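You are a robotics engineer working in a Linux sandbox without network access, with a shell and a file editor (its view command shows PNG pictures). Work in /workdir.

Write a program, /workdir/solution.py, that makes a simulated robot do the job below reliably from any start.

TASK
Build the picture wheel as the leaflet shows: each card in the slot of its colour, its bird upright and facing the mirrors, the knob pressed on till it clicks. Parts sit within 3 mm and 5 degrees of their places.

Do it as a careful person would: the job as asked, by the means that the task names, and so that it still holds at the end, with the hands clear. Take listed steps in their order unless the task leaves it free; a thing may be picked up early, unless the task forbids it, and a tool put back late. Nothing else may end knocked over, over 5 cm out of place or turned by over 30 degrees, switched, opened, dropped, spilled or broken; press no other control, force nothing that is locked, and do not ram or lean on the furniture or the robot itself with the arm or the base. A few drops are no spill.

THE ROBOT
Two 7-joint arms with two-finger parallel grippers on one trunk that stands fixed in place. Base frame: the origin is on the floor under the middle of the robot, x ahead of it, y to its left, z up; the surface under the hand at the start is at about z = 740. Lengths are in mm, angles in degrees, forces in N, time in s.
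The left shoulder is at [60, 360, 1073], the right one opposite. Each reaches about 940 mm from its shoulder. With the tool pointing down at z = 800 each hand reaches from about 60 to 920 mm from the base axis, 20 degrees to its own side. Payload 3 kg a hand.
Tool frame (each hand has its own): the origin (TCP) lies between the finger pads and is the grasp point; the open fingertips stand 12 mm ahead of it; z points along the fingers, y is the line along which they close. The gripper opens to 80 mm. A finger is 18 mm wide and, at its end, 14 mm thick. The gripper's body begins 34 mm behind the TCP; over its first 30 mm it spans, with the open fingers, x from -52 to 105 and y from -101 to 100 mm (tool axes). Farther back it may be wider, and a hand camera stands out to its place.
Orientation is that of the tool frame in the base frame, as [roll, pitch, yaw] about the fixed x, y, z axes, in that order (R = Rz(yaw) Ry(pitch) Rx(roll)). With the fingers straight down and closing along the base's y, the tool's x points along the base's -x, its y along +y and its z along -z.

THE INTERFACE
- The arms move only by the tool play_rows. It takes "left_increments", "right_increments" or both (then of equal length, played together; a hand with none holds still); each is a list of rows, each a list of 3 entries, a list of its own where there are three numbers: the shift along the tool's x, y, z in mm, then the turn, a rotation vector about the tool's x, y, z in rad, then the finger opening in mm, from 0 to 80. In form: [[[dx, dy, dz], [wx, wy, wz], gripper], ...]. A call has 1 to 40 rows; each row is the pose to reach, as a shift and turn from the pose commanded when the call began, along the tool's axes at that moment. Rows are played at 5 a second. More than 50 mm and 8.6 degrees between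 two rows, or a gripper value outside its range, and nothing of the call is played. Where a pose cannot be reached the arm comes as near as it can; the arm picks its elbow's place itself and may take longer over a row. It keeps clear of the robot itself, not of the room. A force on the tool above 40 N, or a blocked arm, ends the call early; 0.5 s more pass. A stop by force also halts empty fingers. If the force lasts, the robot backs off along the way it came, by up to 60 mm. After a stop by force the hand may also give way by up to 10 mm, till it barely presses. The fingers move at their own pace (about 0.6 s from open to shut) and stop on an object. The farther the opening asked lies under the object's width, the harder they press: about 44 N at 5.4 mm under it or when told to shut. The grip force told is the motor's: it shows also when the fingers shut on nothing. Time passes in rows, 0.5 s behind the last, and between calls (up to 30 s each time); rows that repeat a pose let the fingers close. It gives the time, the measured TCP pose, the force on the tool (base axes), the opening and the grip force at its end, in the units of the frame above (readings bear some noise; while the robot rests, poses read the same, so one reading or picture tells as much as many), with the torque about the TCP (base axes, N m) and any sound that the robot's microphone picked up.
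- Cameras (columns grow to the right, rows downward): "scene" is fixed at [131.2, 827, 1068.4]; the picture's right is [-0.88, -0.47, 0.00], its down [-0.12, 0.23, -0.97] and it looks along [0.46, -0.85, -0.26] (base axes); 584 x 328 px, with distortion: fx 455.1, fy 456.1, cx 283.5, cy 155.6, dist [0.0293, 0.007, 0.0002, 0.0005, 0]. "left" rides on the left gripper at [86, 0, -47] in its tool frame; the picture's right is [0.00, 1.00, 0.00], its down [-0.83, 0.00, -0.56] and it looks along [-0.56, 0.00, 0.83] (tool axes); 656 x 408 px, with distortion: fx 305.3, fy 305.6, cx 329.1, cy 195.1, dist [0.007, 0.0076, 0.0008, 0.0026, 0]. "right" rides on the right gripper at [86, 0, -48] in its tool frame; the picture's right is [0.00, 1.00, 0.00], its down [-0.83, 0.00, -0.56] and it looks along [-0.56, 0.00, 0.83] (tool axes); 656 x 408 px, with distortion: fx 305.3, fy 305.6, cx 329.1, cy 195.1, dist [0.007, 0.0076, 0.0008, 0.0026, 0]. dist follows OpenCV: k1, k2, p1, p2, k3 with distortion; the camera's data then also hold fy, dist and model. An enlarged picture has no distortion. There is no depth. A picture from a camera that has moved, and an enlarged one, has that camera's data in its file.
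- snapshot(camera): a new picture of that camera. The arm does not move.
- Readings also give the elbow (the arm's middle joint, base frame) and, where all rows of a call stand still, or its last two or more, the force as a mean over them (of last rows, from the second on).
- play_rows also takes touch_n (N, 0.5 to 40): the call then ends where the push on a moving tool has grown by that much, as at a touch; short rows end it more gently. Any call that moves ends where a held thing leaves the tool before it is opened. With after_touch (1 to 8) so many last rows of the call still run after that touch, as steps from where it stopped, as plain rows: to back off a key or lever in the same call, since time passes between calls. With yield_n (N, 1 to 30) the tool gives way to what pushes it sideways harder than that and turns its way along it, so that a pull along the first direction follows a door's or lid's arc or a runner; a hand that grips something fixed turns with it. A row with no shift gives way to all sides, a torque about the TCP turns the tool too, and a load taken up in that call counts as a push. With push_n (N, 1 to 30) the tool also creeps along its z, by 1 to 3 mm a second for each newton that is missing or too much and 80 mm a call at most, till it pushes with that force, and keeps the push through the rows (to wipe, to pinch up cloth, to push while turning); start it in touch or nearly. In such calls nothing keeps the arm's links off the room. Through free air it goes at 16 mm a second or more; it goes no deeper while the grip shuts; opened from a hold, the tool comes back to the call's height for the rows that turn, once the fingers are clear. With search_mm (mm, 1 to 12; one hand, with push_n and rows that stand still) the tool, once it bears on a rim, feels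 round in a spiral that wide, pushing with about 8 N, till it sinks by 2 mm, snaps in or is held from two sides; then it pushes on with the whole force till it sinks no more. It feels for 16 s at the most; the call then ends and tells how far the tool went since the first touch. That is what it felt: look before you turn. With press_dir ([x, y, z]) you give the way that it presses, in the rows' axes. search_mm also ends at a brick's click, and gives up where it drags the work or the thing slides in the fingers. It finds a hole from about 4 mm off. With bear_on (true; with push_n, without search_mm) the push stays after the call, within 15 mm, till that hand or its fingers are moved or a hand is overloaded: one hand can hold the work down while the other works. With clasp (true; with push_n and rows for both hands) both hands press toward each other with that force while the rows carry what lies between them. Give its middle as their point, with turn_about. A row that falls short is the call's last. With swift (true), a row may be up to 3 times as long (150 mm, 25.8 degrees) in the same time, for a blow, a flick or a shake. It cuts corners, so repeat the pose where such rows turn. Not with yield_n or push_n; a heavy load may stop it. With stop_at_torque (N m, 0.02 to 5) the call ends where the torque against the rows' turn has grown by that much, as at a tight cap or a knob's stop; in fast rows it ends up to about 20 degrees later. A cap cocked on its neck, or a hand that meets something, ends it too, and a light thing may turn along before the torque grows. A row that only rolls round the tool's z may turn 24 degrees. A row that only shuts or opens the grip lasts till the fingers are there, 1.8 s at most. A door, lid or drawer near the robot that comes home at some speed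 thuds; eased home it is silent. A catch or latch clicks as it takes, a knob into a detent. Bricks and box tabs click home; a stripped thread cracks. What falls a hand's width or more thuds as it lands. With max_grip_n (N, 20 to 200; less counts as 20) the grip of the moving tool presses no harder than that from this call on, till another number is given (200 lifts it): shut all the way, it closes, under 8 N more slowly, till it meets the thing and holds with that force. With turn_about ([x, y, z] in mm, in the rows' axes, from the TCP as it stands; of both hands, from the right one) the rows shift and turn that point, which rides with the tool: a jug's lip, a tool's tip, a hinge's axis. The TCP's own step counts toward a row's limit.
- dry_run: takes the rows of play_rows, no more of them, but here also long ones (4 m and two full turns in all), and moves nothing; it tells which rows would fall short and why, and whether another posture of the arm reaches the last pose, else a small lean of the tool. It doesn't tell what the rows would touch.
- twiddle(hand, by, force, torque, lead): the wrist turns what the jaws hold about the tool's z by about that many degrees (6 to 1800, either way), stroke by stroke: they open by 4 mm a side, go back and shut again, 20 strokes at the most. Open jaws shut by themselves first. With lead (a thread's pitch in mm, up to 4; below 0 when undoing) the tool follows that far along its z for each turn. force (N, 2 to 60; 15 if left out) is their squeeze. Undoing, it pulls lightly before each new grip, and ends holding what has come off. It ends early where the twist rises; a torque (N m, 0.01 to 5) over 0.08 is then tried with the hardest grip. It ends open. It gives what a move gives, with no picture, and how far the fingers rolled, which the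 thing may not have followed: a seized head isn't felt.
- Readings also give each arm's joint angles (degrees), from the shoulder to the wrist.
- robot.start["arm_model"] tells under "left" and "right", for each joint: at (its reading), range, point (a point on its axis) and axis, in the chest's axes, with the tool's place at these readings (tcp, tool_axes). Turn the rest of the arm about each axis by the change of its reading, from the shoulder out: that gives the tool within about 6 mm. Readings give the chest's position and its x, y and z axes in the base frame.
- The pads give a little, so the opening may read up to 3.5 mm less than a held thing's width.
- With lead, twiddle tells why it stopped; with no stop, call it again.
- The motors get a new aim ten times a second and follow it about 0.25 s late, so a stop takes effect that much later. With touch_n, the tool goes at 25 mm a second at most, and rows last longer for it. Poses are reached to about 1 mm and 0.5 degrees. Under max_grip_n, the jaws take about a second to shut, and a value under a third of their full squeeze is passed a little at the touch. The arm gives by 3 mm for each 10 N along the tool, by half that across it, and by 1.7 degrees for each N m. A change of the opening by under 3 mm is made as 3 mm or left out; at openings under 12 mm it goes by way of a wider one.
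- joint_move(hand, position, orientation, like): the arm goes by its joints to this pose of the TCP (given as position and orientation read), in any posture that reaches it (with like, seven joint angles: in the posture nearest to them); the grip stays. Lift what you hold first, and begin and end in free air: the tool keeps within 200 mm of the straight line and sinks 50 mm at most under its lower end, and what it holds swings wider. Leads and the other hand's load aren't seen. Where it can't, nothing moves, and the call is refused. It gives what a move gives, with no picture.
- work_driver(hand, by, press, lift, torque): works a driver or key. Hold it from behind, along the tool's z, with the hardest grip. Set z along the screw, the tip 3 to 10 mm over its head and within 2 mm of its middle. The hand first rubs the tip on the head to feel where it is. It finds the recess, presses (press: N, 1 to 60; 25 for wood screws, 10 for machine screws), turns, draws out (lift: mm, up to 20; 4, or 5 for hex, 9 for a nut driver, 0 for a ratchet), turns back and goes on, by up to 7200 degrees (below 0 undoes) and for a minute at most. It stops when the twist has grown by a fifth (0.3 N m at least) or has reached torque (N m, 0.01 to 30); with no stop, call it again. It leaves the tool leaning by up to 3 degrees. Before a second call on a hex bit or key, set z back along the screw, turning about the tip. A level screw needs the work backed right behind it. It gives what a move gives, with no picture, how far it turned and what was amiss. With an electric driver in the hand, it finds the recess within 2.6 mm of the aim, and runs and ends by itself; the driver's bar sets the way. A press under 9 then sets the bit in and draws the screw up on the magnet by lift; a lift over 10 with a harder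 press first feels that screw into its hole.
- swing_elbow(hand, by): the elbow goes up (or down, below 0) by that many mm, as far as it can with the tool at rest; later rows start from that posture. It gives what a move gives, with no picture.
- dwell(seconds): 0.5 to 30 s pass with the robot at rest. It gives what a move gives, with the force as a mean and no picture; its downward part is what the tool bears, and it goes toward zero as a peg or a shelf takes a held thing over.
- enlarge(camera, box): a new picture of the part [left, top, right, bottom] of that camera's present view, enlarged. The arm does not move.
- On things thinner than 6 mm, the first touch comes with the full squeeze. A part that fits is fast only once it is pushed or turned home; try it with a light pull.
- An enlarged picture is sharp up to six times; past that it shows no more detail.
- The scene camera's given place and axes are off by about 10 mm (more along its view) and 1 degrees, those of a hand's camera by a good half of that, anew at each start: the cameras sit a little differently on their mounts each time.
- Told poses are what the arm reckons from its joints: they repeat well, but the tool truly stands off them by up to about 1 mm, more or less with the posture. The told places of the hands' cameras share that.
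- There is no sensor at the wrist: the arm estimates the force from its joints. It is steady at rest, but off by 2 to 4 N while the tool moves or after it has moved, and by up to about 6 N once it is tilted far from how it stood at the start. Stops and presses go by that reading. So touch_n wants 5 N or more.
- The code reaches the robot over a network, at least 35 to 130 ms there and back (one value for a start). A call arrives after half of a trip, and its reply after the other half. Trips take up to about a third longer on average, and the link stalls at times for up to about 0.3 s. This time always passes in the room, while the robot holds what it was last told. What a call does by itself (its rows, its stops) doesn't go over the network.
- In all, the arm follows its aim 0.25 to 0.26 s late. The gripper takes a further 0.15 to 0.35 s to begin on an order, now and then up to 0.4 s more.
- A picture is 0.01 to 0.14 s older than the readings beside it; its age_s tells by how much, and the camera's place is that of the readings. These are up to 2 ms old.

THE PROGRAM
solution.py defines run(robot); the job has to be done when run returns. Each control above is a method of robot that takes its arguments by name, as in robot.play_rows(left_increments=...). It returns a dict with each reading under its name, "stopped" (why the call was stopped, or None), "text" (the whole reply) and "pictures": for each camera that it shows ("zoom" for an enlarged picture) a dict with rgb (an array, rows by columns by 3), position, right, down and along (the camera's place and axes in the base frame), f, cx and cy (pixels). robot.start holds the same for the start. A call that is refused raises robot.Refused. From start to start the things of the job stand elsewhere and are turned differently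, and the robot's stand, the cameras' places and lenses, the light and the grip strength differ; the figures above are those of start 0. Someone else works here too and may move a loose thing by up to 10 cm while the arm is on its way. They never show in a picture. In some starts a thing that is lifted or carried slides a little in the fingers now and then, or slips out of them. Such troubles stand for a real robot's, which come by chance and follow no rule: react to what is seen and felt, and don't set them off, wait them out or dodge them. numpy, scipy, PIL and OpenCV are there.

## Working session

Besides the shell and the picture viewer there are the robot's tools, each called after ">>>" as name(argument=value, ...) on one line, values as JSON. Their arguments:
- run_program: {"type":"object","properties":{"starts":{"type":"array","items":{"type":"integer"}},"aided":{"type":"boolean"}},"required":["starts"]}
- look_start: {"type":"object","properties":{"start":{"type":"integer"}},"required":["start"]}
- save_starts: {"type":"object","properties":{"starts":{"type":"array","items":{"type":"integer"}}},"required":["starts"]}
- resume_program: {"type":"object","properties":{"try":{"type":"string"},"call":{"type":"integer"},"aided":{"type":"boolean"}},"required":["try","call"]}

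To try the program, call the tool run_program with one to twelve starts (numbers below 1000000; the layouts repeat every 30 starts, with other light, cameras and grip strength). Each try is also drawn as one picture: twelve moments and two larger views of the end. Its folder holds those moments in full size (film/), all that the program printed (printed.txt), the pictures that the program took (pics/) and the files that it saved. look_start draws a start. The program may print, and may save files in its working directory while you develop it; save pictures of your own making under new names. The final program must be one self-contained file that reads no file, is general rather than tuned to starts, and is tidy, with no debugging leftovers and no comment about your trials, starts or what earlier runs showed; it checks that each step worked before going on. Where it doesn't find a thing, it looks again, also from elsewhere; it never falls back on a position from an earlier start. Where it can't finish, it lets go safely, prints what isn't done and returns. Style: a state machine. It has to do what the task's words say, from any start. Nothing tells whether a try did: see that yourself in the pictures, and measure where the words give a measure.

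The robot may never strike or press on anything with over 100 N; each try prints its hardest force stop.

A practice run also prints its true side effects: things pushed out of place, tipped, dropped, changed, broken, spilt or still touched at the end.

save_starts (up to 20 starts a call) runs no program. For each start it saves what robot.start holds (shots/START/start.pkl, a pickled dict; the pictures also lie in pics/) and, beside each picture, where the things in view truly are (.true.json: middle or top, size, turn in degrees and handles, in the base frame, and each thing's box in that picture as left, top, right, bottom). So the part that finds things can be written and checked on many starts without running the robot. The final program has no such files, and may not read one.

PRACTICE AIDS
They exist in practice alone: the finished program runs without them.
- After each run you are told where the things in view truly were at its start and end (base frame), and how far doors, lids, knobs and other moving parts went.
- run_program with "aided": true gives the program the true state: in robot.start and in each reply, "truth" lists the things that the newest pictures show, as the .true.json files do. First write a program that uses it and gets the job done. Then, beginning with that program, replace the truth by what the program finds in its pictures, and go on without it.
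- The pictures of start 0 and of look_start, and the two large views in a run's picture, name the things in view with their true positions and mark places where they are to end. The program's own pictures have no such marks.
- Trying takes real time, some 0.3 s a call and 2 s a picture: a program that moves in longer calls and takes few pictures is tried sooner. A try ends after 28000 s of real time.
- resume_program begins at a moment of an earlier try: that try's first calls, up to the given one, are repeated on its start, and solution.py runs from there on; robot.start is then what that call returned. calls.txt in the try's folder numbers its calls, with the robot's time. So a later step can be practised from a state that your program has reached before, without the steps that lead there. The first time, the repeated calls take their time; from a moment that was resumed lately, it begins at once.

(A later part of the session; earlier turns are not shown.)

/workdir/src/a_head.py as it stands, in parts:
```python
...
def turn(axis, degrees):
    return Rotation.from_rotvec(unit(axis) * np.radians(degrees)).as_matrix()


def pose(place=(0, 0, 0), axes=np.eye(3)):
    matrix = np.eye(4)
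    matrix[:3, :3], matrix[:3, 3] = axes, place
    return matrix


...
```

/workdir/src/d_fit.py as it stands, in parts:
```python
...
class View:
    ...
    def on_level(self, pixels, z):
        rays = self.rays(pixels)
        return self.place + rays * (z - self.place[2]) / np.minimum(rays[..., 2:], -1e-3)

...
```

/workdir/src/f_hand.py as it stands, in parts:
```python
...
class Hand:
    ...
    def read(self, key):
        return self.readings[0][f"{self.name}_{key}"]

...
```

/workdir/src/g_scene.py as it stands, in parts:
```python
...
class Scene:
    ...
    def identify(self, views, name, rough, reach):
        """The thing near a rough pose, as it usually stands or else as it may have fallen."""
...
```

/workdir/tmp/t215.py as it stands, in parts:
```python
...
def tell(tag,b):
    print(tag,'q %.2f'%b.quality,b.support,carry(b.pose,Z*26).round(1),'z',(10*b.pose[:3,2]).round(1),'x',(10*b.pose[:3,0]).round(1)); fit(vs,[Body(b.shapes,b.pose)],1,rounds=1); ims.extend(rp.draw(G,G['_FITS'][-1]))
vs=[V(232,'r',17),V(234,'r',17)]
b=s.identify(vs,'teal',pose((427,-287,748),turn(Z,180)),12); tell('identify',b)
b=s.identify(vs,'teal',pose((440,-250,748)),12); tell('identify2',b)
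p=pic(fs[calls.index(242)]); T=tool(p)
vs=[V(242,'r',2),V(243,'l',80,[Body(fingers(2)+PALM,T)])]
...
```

View /workdir/tmp/a.png

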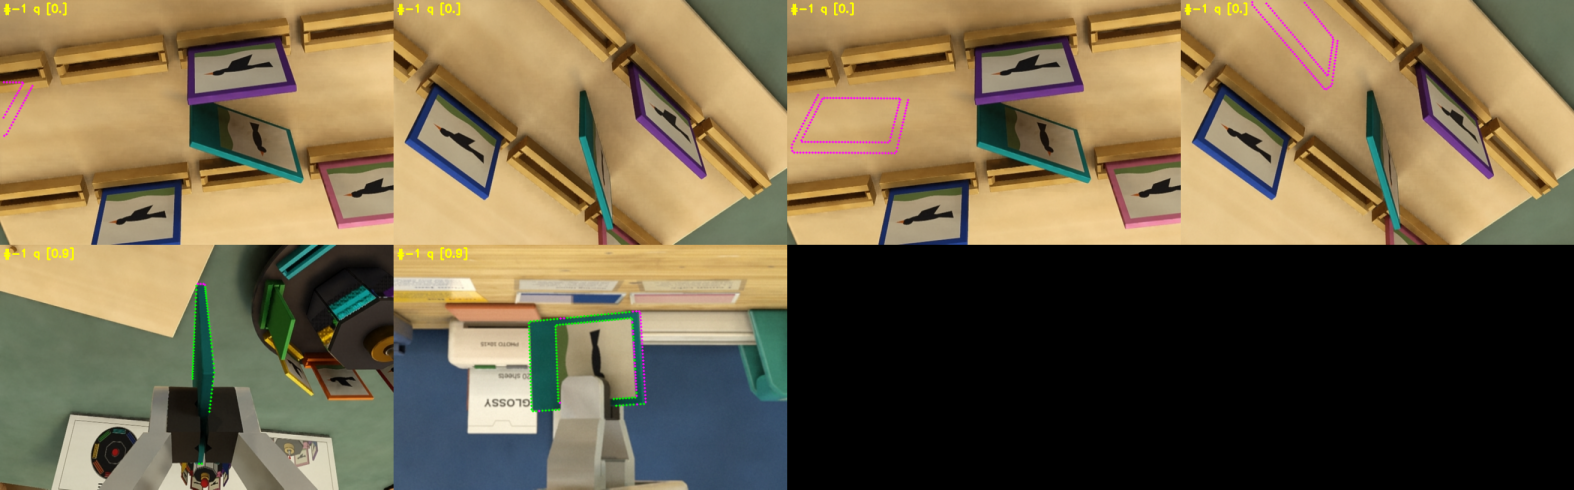

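```bash
cd /workdir && cat src/g_scene.py
```

```text
# ---------------------------------------------------------------- what is known of the table

# For each kind of thing: the height and the radius of its patch of colour, seen from above.
PATCH = {"foot": (8, 58), "platter": (14, 58), "drum": (56, 32), "bearing": (12, 14), "knob": (15, 12),
         **dict.fromkeys(COLOURS, (40, 24))}
FALLEN = (15, 15, 15, 12, 12, 12)
UNDER_PLATTER = Shape(lathe((85, SEAT["platter"] - 12), (85, SEAT["platter"] + DISC)))


class Scene:
    """The poses last measured, and what has been built so far. The foot's yaw is the platter's."""

    def __init__(self):
        self.table, self.corners, self.leaflet = 740.0, np.zeros((0, 2)), None
        self.at, self.holders, self.built = {}, {}, []
        self.wheel_shapes = list(MODELS["foot"])

    @staticmethod
    def on_foot(name):
        """A part's place in the frame of the foot."""
        if name in COLOURS:
            return pose(Z * SEAT["platter"]) @ SLOTS[COLOURS.index(name)]
        return pose(Z * SEAT[name])

    def seat(self, name):
        return self.at["foot"] @ self.on_foot(name)

    def set_built(self, names):
        self.built = list(names)
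        self.wheel_shapes = MODELS["foot"] + [
            shape.moved(self.on_foot(name), marked=name == "platter" or shape.mark == "brass")
            for name in self.built for shape in MODELS[name]]

    def wheel(self, slack=0.0):
        """The foot with all that is built on it."""
        at = pose((*self.at["foot"][:2, 3], self.table), turn(Z, bearing_of(self.at["foot"][:3, 0])))
        return Body(self.wheel_shapes, at, (slack, slack, slack / 3, 0.15, 0.15, 2 * slack * ("platter" in self.built)))

    def shapes(self, name):
        return self.wheel_shapes if name == "foot" else MODELS[name] + [HOLDER] * (name in COLOURS)

    def bodies(self, but=None):
        found = [Body(self.shapes(name), at) for name, at in self.at.items() if name != but and name not in self.built]
        return found + [self.leaflet] * (self.leaflet is not None)

    def obstacles(self, but=None):
        bodies = self.bodies(but) + [Body([HOLDER], at) for name, at in self.holders.items() if name != but]
        return np.vstack([cloud(body.shapes, body.pose) for body in bodies] + [np.zeros((1, 3))])

    def over_table(self, view):
        """Adds what a view shows of the table to its known corners, and marks the pixels that look onto it."""
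        green, _, places = from_above(view, stain("table", view.rgb), self.table, 5.0)
        points = np.vstack([self.corners, places[without_specks(np.uint8(green > 0.9), 7) > 0, :2]])
        pixels = np.stack(np.meshgrid(*map(np.arange, view.size)), axis=-1)
        if len(points) < 3:
            return np.ones(pixels.shape[:2], bool)
        hull = ConvexHull(points)
        self.corners = points[hull.vertices]
        outside = view.on_level(pixels, self.table)[..., :2] @ hull.equations[:, :2].T + hull.equations[:, 2]
        return outside.max(axis=-1) < 3

    def lies(self, name, spot):
        """The ways in which a thing may lie near a spot, as bodies to be fitted."""
        if name == "foot":
            height, slack = 0, (12, 12, 3, 0.1, 0.1, 8)
            ways = [turn(Z, yaw) for yaw in ((0, 15, 30) if "platter" in self.built else (0,))]
        elif name == "knob":
            height, slack, ways = 16, (12, 12, 6, 0, 0, 0), [np.eye(3)]
        elif name == "bearing":
            height, slack = 11, (12, 12, 6, 15, 15, 0)
            ways = [np.eye(3)] + [turn(toward(heading), 35) for heading in range(0, 360, 60)]
        elif name in COLOURS:
            height, slack, ways = BOARD, (15, 15, 0.7, 1, 2, 12), [turn(Z, yaw) for yaw in (172, 188)]
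        else:
            tilt = 7 if name == "drum" else 2
            height, slack, ways = 5, (12, 12, 4, tilt, tilt, 10), [turn(Z, yaw) for yaw in (0, 11, 22, 34)]
        return [Body(self.shapes(name), pose((*spot[:2], self.table + height), axes), slack) for axes in ways]

    @staticmethod
    def turned(name, at):
        """The ways round in which a card or the drum may lie at about this pose."""
        ways = CARD_WAYS if name in COLOURS else [pose(), pose(Z * 50, turn(X, 180))]
        return [Body(MODELS[name], at @ way, FALLEN) for way in ways]

    def falls(self, name, centre):
        """The ways in which a card or the drum may have fallen, with its centre at a point."""
        if name == "drum":
            ways = [turn(Z, yaw) @ turn(Y, 90) for yaw in range(0, 360, 20)]
            ways += [turn(Z, yaw) @ turn(Y, 180) for yaw in (0, 15, 30)]
        else:
            ways = [turn(Z, yaw) @ turn(Y, tilt) for yaw in range(0, 360, 20)
                    for tilt in (-90, -55, 55, 90) if tilt < 90 or yaw < 180]
            ways += [turn(Z, yaw) @ turn(X, 90) for yaw in range(0, 360, 20)]
        return [Body(MODELS[name], pose(centre, axes) @ pose(-Z * 26), FALLEN) for axes in ways]

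    def recognise(self, views, name, bodies, reach):
        """The best fit of any of these bodies to the views."""
        among = self.bodies(but=name)
        best = max((fit(views, [body], reach, among, rounds=4) for body in bodies),
                   key=lambda body: body.quality ** 2 * body.support)
        fit(views, [best], 1.5, among, loose=0.4, rounds=4)
        if name == "platter" or (name == "foot" and "platter" in self.built):
            lift = self.on_foot("platter") if name == "foot" else pose()
            platter = Body(MODELS["platter"], best.pose @ lift)
            best.quality *= red_first(views, platter, among + [best]) > 0.3
            best.pose = platter.pose @ inverse(lift)
        return best

    def recognise_loose(self, views, name, bodies, reach):
        """Like recognise, but a fit that rests on few edges, or sinks into the table or the wheel, is worth nothing."""
        body = self.recognise(views, name, bodies, reach)
        depth = self.table - lowest(body.shapes, body.pose)
        if name in COLOURS:
            in_slot = gap(body.pose, self.seat(name)) < 12
            solid = [shape for shape in self.wheel_shapes if not (in_slot and shape.mark == "vivid")]
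            solid += [UNDER_PLATTER] * ("platter" in self.built)
            depth = max(depth, -clearance(solid, self.at["foot"], cloud(body.shapes, body.pose)))
        body.quality *= body.support > 20 * len(views) and depth < (2.9 if self.built and len(views) > 1 else 12)
        return body

    def identify(self, views, name, rough, reach):
        """The thing near a rough pose, as it usually stands or else as it may have fallen."""
        usual = self.lies(name, rough[:3, 3])
        may_fall = name in COLOURS + ("drum",)
        if not may_fall or angle(rough[:3, 2], Z) < 20:
            usual.append(Body(usual[0].shapes, rough, usual[0].slack))
        body = self.recognise_loose(views, name, usual, reach)
        if may_fall and body.quality < 0.7:
            ways = self.falls(name, carry(rough, Z * 26)) + self.turned(name, rough)
            fallen = self.recognise_loose(views, name, ways, 1.5 * reach)
            fallen = self.recognise_loose(views, name, self.turned(name, fallen.pose), reach)
            usual = [each for height in (0, 26, 52) for each in self.lies(name, carry(fallen.pose, Z * height))]
            body = max(body, self.recognise_loose(views, name, usual, reach), key=lambda each: each.quality)
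            body = fallen if fallen.quality > body.quality + 0.1 else body
        return body

    def sightings(self, view, name, fallen=False):
        """What may be the thing in a wide view, the likeliest first."""
        kind = "platter" if name == "foot" and "platter" in self.built else name
        height, radius = PATCH[kind]
        level = self.table + height + (SEAT["platter"] if kind != name else 0)
        if name in COLOURS and "platter" in self.built:
            alike = [Body([Shape(SLOT_BLOCK)], self.seat(name))] + [self.leaflet] * (self.leaflet is not None)
        else:
            alike = [body for body in self.bodies(but=name) if HOLDER not in body.shapes]
        found = []
        for spot in spots_of(view, kind, level, radius, 4, self.over_table(view) & ~covered(view, alike)):
            found.append(self.recognise([view], name, self.lies(name, spot), 16))
            if fallen and found[-1].quality < 0.7 and name in COLOURS + ("drum",):
                on_wheel = np.linalg.norm((spot - self.at["foot"][:3, 3])[:2]) < 100
                for rest in (36,) if name == "drum" else (6, 65)[:1 + on_wheel]:
                    centre = view.on_level(view.project(spot), self.table + rest)
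                    found.append(self.recognise_loose([view], name, self.falls(name, centre), 20))
        return sorted((body for body in found if body.quality > 0.3), key=lambda body: -body.quality)

    def seated_fit(self, views, name):
        """The part as the views show it, in its place on the wheel or caught a little above it."""
        built = self.built
        self.set_built([each for each in built if each != name])
        among = self.bodies(but="foot") + [Body(MODELS[name], self.seat(name))]
        wheel = fit(views, [self.wheel(1.5)], 4, among, loose=0.6)
        if wheel.quality > GOOD:
            self.at["foot"] = wheel.pose
        seat = self.seat(name)
        if name in COLOURS:
            home = [Body(MODELS[name], seat @ pose(axes=turn(Y, by)), (0.4, 0.8, 0.5, 1, 2, 1)) for by in (0, -5, 5)]
            high = [Body(MODELS[name], shifted(seat, Z * up), (1.5, 2, 2, 4, 3, 3)) for up in (4, 9)]
        else:
            turns = [turn(Z, yaw) for yaw in {"platter": (0, 15, 30), "drum": (0, 15, 30)}.get(name, (0,))]
            tilt, spin = (0, 0) if name == "knob" else (1.5, 6)
            home = [Body(MODELS[name], seat @ pose(axes=each), (0.7, 0.7, 2, tilt, tilt, spin)) for each in turns]
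            high = [Body(MODELS[name], seat @ pose(Z * up, each), (1.5, 1.5, 5, 2 * tilt, 2 * tilt, spin))
                    for up in {"knob": (5, 10), "drum": (11, 22, 50)}.get(name, (15, 30, 45, 60, 75)) for each in turns]
        part = self.recognise(views, name, home, 3)
        if part.quality < 0.7:
            other = self.recognise(views, name, high, 6)
            part = other if other.quality > part.quality + 0.08 else part
        self.set_built(built)
        return part

    def is_threaded(self, name, at):
        """Whether bearing or platter has passed the spindle's shoulder."""
        return name in ("bearing", "platter") and at[2, 3] - UNDERSIDE.get(name, 0) < self.table + TIP_HEIGHT - 14

    def is_seated(self, name, part):
        off = carry(inverse(self.seat(name)), part.place)
        upright = name == "knob" or angle(part.pose[:3, 2], Z) < (8 if name in COLOURS else 4)
        return part.quality > GOOD and upright and np.hypot(*off[:2]) < 2.5 and off[2] < 2.2
```

```bash
cd /workdir && python - <<'E'
s=open('tmp/t215.py').read()
s=s.replace("b=s.identify(vs,'teal',pose((427,-287,748),turn(Z,180)),12); tell('identify',b)\nb=s.identify(vs,'teal',pose((440,-250,748)),12); tell('identify2',b)",
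"c=vs[0].on_level(np.array([245/.6,142/.6]),770); print('c',c, vs[0].size)\nb=s.identify(vs,'teal',pose(c-Z*26,turn(Z,180)),12); tell('identify',b)\nb=s.identify(vs,'teal',pose(c-Z*26+X*6),12); tell('identify2',b)")
open('tmp/t215.py','w').write(s)
E
python tmp/t215.py old 2>&1 | tail -6; python tmp/t215.py 2>&1 | tail -6
```

```text
l [21, 23, 25, 27, 29, 31] 0.94
c [ 465.1 -176.8  770. ] [656 412]
identify q 0.71 161 [ 466.4 -173.8  766.1] z [-0.8 -0.1 10. ] x [-8.8  4.7 -0.7]
identify2 q 0.67 153 [ 466.3 -173.6  767.2] z [-0.9 -0.1 10. ] x [-8.8  4.7 -0.7]
inspect q 0.59 162 [ 518.4 -117.6  924.7] z [ -0.5  -0.2 -10. ] x [-3.2  9.5 -0. ]
hold z [ 0.1 -0.   1. ]
l [21, 23, 25, 27, 29, 31] 0.94
c [ 465.1 -176.8  770. ] [656 412]
identify q 0.69 159 [ 466.8 -173.6  765.2] z [-0.8 -0.1 10. ] x [-8.8  4.7 -0.7]
identify2 q 0.67 153 [ 466.3 -173.6  767.2] z [-0.9 -0.1 10. ] x [-8.8  4.7 -0.7]
inspect q 0.97 259 [ 515.7 -118.7  919.2] z [ 9.4  3.4 -0.5] x [-3.5  9.4 -0. ]
hold z [-1.   0.   0.1]
```

```bash
cd /workdir && cat src/h_job.py | head -420
```

```text
# ---------------------------------------------------------------- the job

ORDER = ("bearing", "platter", "drum") + COLOURS + ("knob",)
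# Places from which the table is searched (y mirrored for the right hand), and the views that calibrate a camera.
LOOKOUTS = ((640, 240), (520, 0), (450, 400), (760, 420), (760, 60), (400, 180))
ALL_ROUND = ((-45, 0, 270), (0, -15, 270), (50, 20, 280), (90, 40, 330), (135, -5, 260), (190, -20, 270))
# Ways in which the knob's hole may face, in the tool frame, for one handing over to make it face down.
EASY_HOLES = [turn(axis, by) @ -Z for axis in (X, -X, -Y) for by in range(0, 61, 10)]
MOST_LEAN = 24.0  # how far a tool may lean while it puts a part on
UNFIT = 45.0  # the cost of a hold with which a part cannot be put on
HEADROOM = 133.0  # hand and load travel this high over the table
MEETING = np.array([480.0, 0.0, 250.0])  # where a part changes hands, z over the table
MOST_TRIES = 10  # for each part


class Job:
    """The state machine. Each state is a method that returns the next one, or None at the end.

    The usual way:       survey, then for each part next_step, locate, grasp, consider, aim, insert, check;
                         turn_wheel where a slot is out of reach, press for the knob, review before and
                         after the knob, and at last finish and report.
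    From consider:       inspect_card, inspect_knob, hand_over or set_down, till the part is held the right way.
    From check:          push_down, press or grasp, where the part does not sit right.
    After any Trouble:   recover, or give_up once a part has used up its tries.
    """

    def __init__(self, robot):
        readings = [robot.start]
        self.left, self.right = Hand(robot, "left", readings), Hand(robot, "right", readings)
        self.scene, self.state = Scene(), self.survey
        self.name, self.hand, self.other = "foot", self.right, self.left  # the part in work, its hand, the free hand
        self.order, self.tries = list(ORDER), dict.fromkeys(("foot",) + ORDER, 0)
        self.calibrated = self.wheel_lost = False
        self.hole_seen = False  # the knob's pose tells where its hole is
        self.in_doubt = False  # the card in the fingers may lie any way round
        self.on_wheel = False  # the part may have been left on the wheel
        self.reviewed, self.rechecked = set(), set()
        self.views = []  # the pictures in which a thing was measured last
        self.blocked = []  # grasps on whose way the fingers met something
        self.missed = None  # where the last look before a grasp did not find the part

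    def run(self):
        while self.state is not None:
            try:
                self.state = self.state()
            except Trouble as trouble:
                print(f"{self.name}: {trouble}")
                self.tries[self.name] += 1
                over = self.tries[self.name] - MOST_TRIES
                self.state = self.recover if over < 0 else self.give_up if over < 2 else self.report

    # ------------------------------------------------------------ getting about

    def partner(self, hand):
        return self.left if hand is self.right else self.right

    def room(self, hand, poses, partner=True):
        """How far the hand, at these poses, stays from the leaflet and the other hand."""
        tall = [self.partner(hand).body()] * partner + [self.scene.leaflet] * (self.scene.leaflet is not None)
        points = np.vstack([cloud(body.shapes, body.pose) for body in tall] + [np.zeros((1, 3))])
        shapes = hand.shapes()
        return min(clearance(shapes, at, points) for at in poses)

    def raised(self, hand, at):
        return shifted(at, Z * max(0.0, self.scene.table + HEADROOM - lowest(hand.shapes(), at)))

    def travel(self, hand, target, within=5.0):
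        """Up, over all that stands on the table, and down again; the other hand makes way."""
        if gap(hand.tool, target) < 12 and twist(hand.tool, target) < 8:
            return hand.reach(target, within=within)
        aloft = shifted(self.raised(hand, pose(hand.tool[:3, 3] - Z * 50, tool_axes(yaw_of(hand.tool)))), Z * 50)
        if hand.elbow_astray() and self.room(hand, [aloft]) > 35 and hand.strain(aloft) == 0:
            hand.move(self.raised(hand, hand.tool), aloft)
            hand.raise_elbow(aloft)
        start, end, partner = self.raised(hand, hand.tool), self.raised(hand, target), self.partner(hand)
        crossing = hand.side * (end[1, 3] - partner.tool[1, 3]) < 120 and not partner.part
        if crossing or self.room(hand, [end]) < min(12 if partner.part else 25, self.room(hand, [end], False)):
            self.park(partner)
        wanted, ways = min(20, self.room(hand, [start, end]) - 2), []
        for detour in (0, 60, -60, 120, 200):
            aside = (-detour, 0.3 * abs(detour) * hand.side, 0.3 * detour)
            via = self.raised(hand, shifted(hand.midway(start, end), aside))
            on_way = hand.between(start, via, (0.35, 0.7, 1)) + hand.between(via, end, (0.3, 0.65))
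            strain = max(map(hand.strain, on_way)) - max(hand.strain(start), hand.strain(end))
            ways.append((max(0, wanted - self.room(hand, on_way)) + 0.2 * max(0, strain - 10), via))
            if ways[-1][0] == 0:
                break
        return hand.reach(start, min(ways, key=first)[1], end, target, within=within)

    def park(self, hand):
        self.travel(hand, pose((450, 480 * hand.side, self.scene.table + 300), tool_axes(0)), within=40)

    def vantages(self, hand, point, yaws, distance=240, pitch=-3, thing=None):
        """Poses that look at a point from these yaws (mirrored for the left hand), those with a free view first."""
        bodies, found = self.scene.bodies(but=thing) if thing else [], []
        for yaw in yaws:
            ways = []
            for nearer, tilt in ((0, 0), (40, 0), (30, -18), (0, 18), (50, -32)):
                at = self.raised(hand, hand.vantage(point, distance - nearer, -hand.side * yaw, pitch + tilt))
                if hand.strain(at) < 25 and self.room(hand, [at], False) > 15:
                    hidden = not unhidden((at @ hand.eye)[:3, 3], point[None], bodies)[0]
                    ways.append((2 * hidden + 2 * (hand.strain(at) > 0) + (self.room(hand, [at]) < 30), at))
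                    if ways[-1][0] == 0:
                        break
            found += sorted(ways, key=first)[:1]
        return [at for _, at in sorted(found, key=first)]

    def look_from(self, hand, at, point, radius):
        self.travel(hand, at, within=30)
        return hand.look(point, radius, [self.partner(hand).body()])

    def view_of(self, hand, point, radius, yaws, distance=240, pitch=-3):
        """A picture of a point from the first of these yaws that has room."""
        for at in self.vantages(hand, point, yaws, distance, pitch)[:1]:
            return self.look_from(hand, at, point if radius else None, radius)
        raise Trouble("there is no room to look")

    def take_post(self, yaw=90):
        """Brings the free hand to where it sees the wheel from the side."""
        other, tip = self.other, carry(self.scene.at["foot"], Z * TIP_HEIGHT)
        posts = [other.vantage(tip, distance, -yaw * other.side, 40) for distance in (360, 400, 440)]
        if min(gap(other.tool, post) for post in posts) > 20:
            post = max(posts, key=lambda each: min(30, self.room(other, [self.raised(other, each)])))
            self.travel(other, post, within=30)

    def watch(self, point, radius, yaw=90):
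        self.take_post(yaw)
        return self.other.look(point, radius, [self.hand.body()])

    # ------------------------------------------------------------ finding things

    def measure(self, hand, name, rough):
        """Looks at a thing from several sides and notes its pose; tells whether it is there."""
        point = middle_of(name, rough)
        yaws = (-8, 46, 120, -45, 180) if name in COLOURS else (0, 75, 130, -45, 180)
        extent = EXTENT["platter" if name == "foot" and "platter" in self.scene.built else name]
        poses = []
        for at in self.vantages(hand, point, yaws, 240 + 40 * (extent > 60), thing=name):
            if all(angle((at @ hand.eye)[:3, 2], (other @ hand.eye)[:3, 2]) > 21 for other in poses):
                poses.append(at)
        count = 2 if self.missed is None else 3
        self.views = [self.look_from(hand, at, point, extent + 14) for at in poses[:count]]
        if not self.views:
            return False
        body = self.scene.identify(self.views, name, rough, 12)
        if body.quality > GOOD:
            self.scene.at[name] = body.pose
        return body.quality > GOOD

    def overlook(self, hand, point):
        return self.view_of(hand, point, None, (0, 40, 90, 140), 440, -12)

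    def find(self, hand, name):
        """Measures a thing where it was seen last, or else looks all over the table for it."""
        last = self.scene.at.get(name)
        if last is not None and self.measure(hand, name, last):
            return
        if name != "foot":
            self.scene.at.pop(name, None)
        for x, y in ([] if last is None else [last[:2, 3] * (1, hand.side)]) + list(LOOKOUTS):
            yaws = np.roll((0, 40, 90, 140), -self.tries[name])
            for at in self.vantages(hand, np.array([x, y * hand.side, self.scene.table]), yaws, 440, -12)[:1]:
                self.travel(hand, at, within=30)
                seen = []
                for view in hand.scan(name in COLOURS, [self.partner(hand).body()]):
                    seen += [body for body in self.scene.sightings(view, name, fallen=True)
                             if hand.side * body.place[1] > -260]
                    if any(body.quality > 0.7 for body in seen):
                        break
                likeliest = sorted(seen, key=lambda body: -body.quality)[:2]
                if any(self.measure(hand, name, body.pose) for body in likeliest):
                    return
        raise Trouble(f"the {name} is nowhere to be seen")

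    def note_cards(self, view):
        """Notes the cards that a wide view shows, so that the hand keeps clear of them."""
        for colour in COLOURS:
            if colour not in self.scene.built:
                seen = self.scene.sightings(view, colour)
                if seen and seen[0].quality > GOOD:
                    self.scene.at[colour] = seen[0].pose

    # ------------------------------------------------------------ states: getting to know the table

    def survey(self):
        """Looks over the table with both hands, calibrates their cameras, and notes where things are."""
        scene = self.scene
        overviews = {}
        for hand in (self.left, self.right):
            hand.mount.reset()
            overviews[hand] = self.overlook(hand, np.array([640, 240 * hand.side, scene.table]))
        scene.leaflet = find_leaflet(overviews.values(), scene.table)
        scene.at.pop("foot", None)
        seen = [body for view in overviews.values() for body in scene.sightings(view, "foot")]
        if seen:
            scene.at["foot"] = max(seen, key=lambda body: body.quality).pose
        self.calibrate(self.right)
        reference = scene.at["foot"]
        self.calibrate(self.left)
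        if gap(reference, scene.at["foot"]) > 5:
            raise Trouble("the two hands do not see the foot in the same place")
        self.left.mount.offset = reference[:3, 3] - scene.at["foot"][:3, 3]
        scene.at["foot"], scene.table = reference, reference[2, 3]
        scene.leaflet = find_leaflet(overviews.values(), scene.table)
        for hand, name in ((self.left, "platter"), (self.left, "bearing"), (self.right, "drum"), (self.right, "knob")):
            for body in scene.sightings(overviews[hand], name)[:1]:
                scene.at[name] = body.pose
        self.note_cards(overviews[self.right])
        self.calibrated = True
        return self.next_step

    def calibrate(self, hand):
        """Finds how the camera sits on the hand, from views of the foot from all round."""
        self.park(self.partner(hand))
        if "foot" not in self.scene.at:
            self.find(hand, "foot")
        point = middle_of("foot", self.scene.at["foot"])
        views = []
        for yaw, pitch, distance in ALL_ROUND:
            at = self.raised(hand, hand.vantage(point, distance, -hand.side * yaw, pitch))
            if self.room(hand, [at]) > 25 and hand.strain(at) < 10:
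                views.append(self.look_from(hand, at, point, EXTENT["foot"] + 15))
        foot = Body(MODELS["foot"], self.scene.at["foot"], (15, 15, 6, 0.1, 0.1, 0))
        for reach in (30, 4, 1.5):
            fit(views, [foot], reach, self.scene.bodies(but="foot"), loose=0.3, calibrate=hand.mount)
        if foot.quality < 0.75 or len(views) < 4:
            raise Trouble(f"the {hand.name} camera could not be calibrated")
        self.scene.at["foot"] = foot.pose

    def next_step(self):
        """Picks the first part that is not on the wheel yet, and the hand for it."""
        scene = self.scene
        undone = [name for name in self.order if name not in scene.built]
        stage = undone[0] if undone else "end"
        self.hand, self.other = (self.left, self.right) if stage in ("bearing", "platter") else (self.right, self.left)
        if stage in ("knob", "end") and stage not in self.reviewed:
            self.reviewed.add(stage)
            return self.review
        if not undone:
            return self.finish
        self.name = stage
        if self.other.side * (self.other.tool[1, 3] - scene.at["foot"][1, 3]) < 200:
            self.park(self.other)
        if self.on_wheel:
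            return self.check
        if stage in COLOURS and not self.serves(bearing_of(-scene.seat(stage)[:3, 0])):
            return self.turn_wheel
        return self.locate

    # ------------------------------------------------------------ states: taking a part

    def locate(self):
        """Finds the part and measures how it stands."""
        scene, name = self.scene, self.name
        if name == "drum":
            cards = [scene.at[colour][:3, 3] for colour in COLOURS if colour in scene.at]
            if 0 < len(cards) < len(COLOURS):
                point = np.median(cards, axis=0)
                self.note_cards(self.view_of(self.hand, point, 150, (0, 30, -30, 60), 340))
        self.find(self.hand, name)
        if name == "knob":
            self.seek_hole()
        return self.grasp

    def note_hole(self, view, centre):
        """Turns the knob's pose to where a view shows its hole, if it does."""
        way, plainness = find_hole(view, centre)
        if plainness > 0.4:
            self.scene.at["knob"], self.hole_seen = pose(centre, align(-Z, way)), True
        return plainness > 0.4

    def seek_hole(self):
        """Looks round the knob for its hole, which stays unseen if it faces the table."""
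        centre = self.scene.at["knob"][:3, 3]
        if any(self.note_hole(view, centre) for view in self.views) or self.hole_seen:
            return
        for at in self.vantages(self.hand, centre, (190, 110, 30, -50), 260, 18, "knob"):
            view = self.look_from(self.hand, at, centre, EXTENT["knob"])
            ball = fit([view], [Body(MODELS["knob"], pose(centre), (1, 1, 1, 0, 0, 0))], 3)
            if self.note_hole(view, ball.place):
                return

    def onward(self, hand, hold):
        """How poorly a way of holding the part serves to put it on; from UNFIT on it has to change hands."""
        if by_edges(self.name, hold):
            square = abs(hold[2, 0] * hold[1, 1]) > 0.99 and middle_of(self.name, hold)[0] < 0
            return UNFIT + 15 + 10 * hold[0, 2] + 30 * (not square)
        if lean(hold) > MOST_LEAN + 8:
            return UNFIT + (180 - lean(hold)) / 4 + 10 * hold[0, 2] + inverse(hold)[2, 3] / 10
        tool = self.mounting_pose(hand, hold)
        return lean(hold) / 2 + 2 * hand.strain(shifted(tool, Z * 60)) + 20 * (abs(hand.roll(tool)) > 130)

    def grasps(self, hand):
        """Poses of the tool on the part, each with how poorly it serves the step that follows."""
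        at = self.scene.at[self.name]
        if self.name != "knob":
            yield from ((at @ grip, self.onward(hand, inverse(grip))) for grip in grips(self.name)
                        if lean(at @ grip) < 62)
            return
        for yaw, pitch in itertools.product(range(0, 360, 5), (0, -15, -30, 12)):
            axes = tool_axes(yaw, pitch)
            if self.hole_seen:
                hole = axes.T @ -at[:3, 2]
                cost = min(1.4 * angle(hole, Z), 10 + 1.4 * angle(hole, max(EASY_HOLES, key=hole.dot)), 34) / 3
            else:
                cost = abs(pitch) / 5
            yield pose(at[:3, 3], axes) @ pose(-Z * (GRIPS["knob"][0] - 2 + abs(pitch) / 15)), cost + abs(pitch) / 15

    def best_grasp(self, hand, nadir):
        """The grasp that is least awkward and keeps clearest of all else, and its cost."""
        name, scene = self.name, self.scene
        points, best = scene.obstacles(but=name), (np.inf, None)
        for tool, cost in self.grasps(hand):
            width, opening = span(name, inverse(tool) @ scene.at[name])
            jaws = fingers(round(opening))
            cost += abs(hand.roll(tool)) / 100 + 2 * hand.strain(tool) + max(0, lean(tool) - 30) / 2
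            cost += 40 * sum(gap(tool, at) < 10 and abs(wrap(yaw_of(tool) - yaw_of(at), 180)) < 25
                             for at in self.blocked)
            cost += 10 * max(0, scene.table + (-1 if name in COLOURS else 1) - lowest(jaws, tool))
            cost += 2 * max(0, scene.table + 19 - lowest(PALM, tool))
            if cost < best[0] and nadir is not None:
                cost += 150 * clutter(nadir, tool, width / 2 + 3, opening / 2 + 16, scene.table)
            if cost < best[0]:
                room = min(clearance(jaws + PALM, tool @ pose(-Z * up), points) for up in (0, APPROACH))
                cost += 3 * max(0, 8 - room) if room > -1 else np.inf
            best = min(best, (cost, tool), key=first)
        return best

    def take(self, hand, hold, standoff):
        """Has a last look at the part, and shuts the fingers on it so that it lies in them at hold."""
        name, scene, partner = self.name, self.scene, self.partner(hand)
        width, hand.opening = span(name, hold)
        self.travel(hand, scene.at[name] @ inverse(hold) @ pose(-Z * standoff))
        view = hand.look(middle_of(name, scene.at[name]), EXTENT[name] + 6, [partner.body()])
        if name == "knob":
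            slack = (1, 1, 1, 0, 0, 0) if partner.part else (2, 2, 1.5, 0, 0, 0)
        elif partner.part or angle(scene.at[name][:3, 2], Z) > 20:
            slack = (1, 1, 1, 0.5, 0.5, 0.5)
        else:
            slack = (2, 0.2, 0.2, 0.2, 0.5, 0.5) if name in COLOURS else (2, 2, 0.5, 0.5, 0.5, 0.5)
        part = fit([view], [Body(scene.shapes(name), scene.at[name], slack)], 4, scene.bodies(but=name))
        least = GOOD * (0.5 if name in COLOURS else 0.8)
        if part.quality < least or gap(part.pose, scene.at[name]) > (4 if partner.part else 3):
            part.pose = scene.at[name]
            # A part that is found in the same place once more is only hard to see from this close.
            if self.missed is None or gap(self.missed, part.pose) > 1.5:
                self.missed = part.pose
                raise Trouble(f"the {name} is not where it was")
        tool = part.pose @ inverse(hold)
        hand.settle(tool @ pose(-Z * (APPROACH - 10)), within=0.7)
        if hand.lower(tool, step=3) > 2.5:
            self.blocked.append(tool)
            raise Trouble(f"the fingers met something on their way to the {name}")
        hand.grip(0, 20 if by_edges(name, hold) else GRIPS[name][1])
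        if not max(1.0, width - 5) < hand.width < width + 2.5:
            raise Trouble(f"the fingers did not close on the {name}")
        hand.part, hand.hold, hand.hold_width, self.missed = name, hold, hand.width, None
        del scene.at[name]

    def grasp(self):
        """Takes the part, with the free hand if that does much better, and lifts it."""
        name, scene, nadir = self.name, self.scene, None
        at = scene.at[name]
        if name in ("bearing", "knob"):
            nadir = self.view_of(self.hand, at[:3, 3], 45, (75, 120, 10, 170), 240, -30)
        cost, tool = self.best_grasp(self.hand, nadir)
        if cost > UNFIT:
            rival = self.best_grasp(self.other, nadir)
            if rival[0] < cost - 10:
                self.hand, self.other, tool = self.other, self.hand, rival[1]
        if tool is None:
            if name in COLOURS:  # there may be room once the other cards have left their holders
                self.order.remove(name)
                self.order.insert(-1, name)
            raise Trouble(f"there is no way to take the {name}")
        if name in COLOURS:
            self.in_doubt = self.tries[name] > 0 or angle(at[:3, 2], Z) > 12
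            if not self.in_doubt:
                scene.holders[name] = at
        self.take(self.hand, inverse(tool) @ at, APPROACH)
        self.hand.move(shifted(self.hand.tool, Z * 25), step=8)
        return self.consider

    # ------------------------------------------------------------ states: a part in the hand

    def refit_load(self, views, wheel=None):
        """Measures how the part lies in the fingers, and the wheel with it; tells how far either moved."""
        name, hand, scene = self.name, self.hand, self.scene
        slack = (4, 4, 4, 0, 0, 0) if name == "knob" else (3, 3, 4, 3, 3, 1.5)
        if name in COLOURS:
            slack = (np.array([(4, 0.7, 4), (0.7, 8, 0.7)]) @ np.abs(hand.hold[:3, :3])).ravel()
        among, parts = scene.bodies(but="foot") if wheel is not None else scene.bodies(), []
        for slide in (0, 7, 14):
            parts.append(Body(MODELS[name], shifted(hand.load, slide * hand.tool[:3, 2]), slack))
            for reach in (6, 4):
                fit(views, parts[-1:] + [wheel] * (wheel is not None), reach, among,
                    loose=[0.1] + [1.0] * (len(views) - 1), rounds=5)
            if parts[-1].quality > 0.7:
                break
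        part = max(parts, key=lambda body: body.quality)
        if part.quality < GOOD:
            raise Trouble(f"the {name} does not lie in the fingers as it should")
        moved = gap(part.pose, hand.load)
        hand.hold = inverse(hand.tool) @ part.pose
        if wheel is not None:
            self.wheel_lost = wheel.quality < GOOD
            if self.wheel_lost:
                raise Trouble("the wheel is not where it was")
            moved = max(moved, gap(wheel.pose, scene.at["foot"]))
            scene.at["foot"] = wheel.pose
        return moved

    def consider(self):
        """Goes on to put the part on, if it is known to lie in the fingers the right way round."""
        if self.name == "knob":
            return self.inspect_knob
        if by_edges(self.name, self.hand.hold) and self.best_meeting() is None:
            self.tries[self.name] += 1
            return self.set_down if self.tries[self.name] < MOST_TRIES else self.give_up
```

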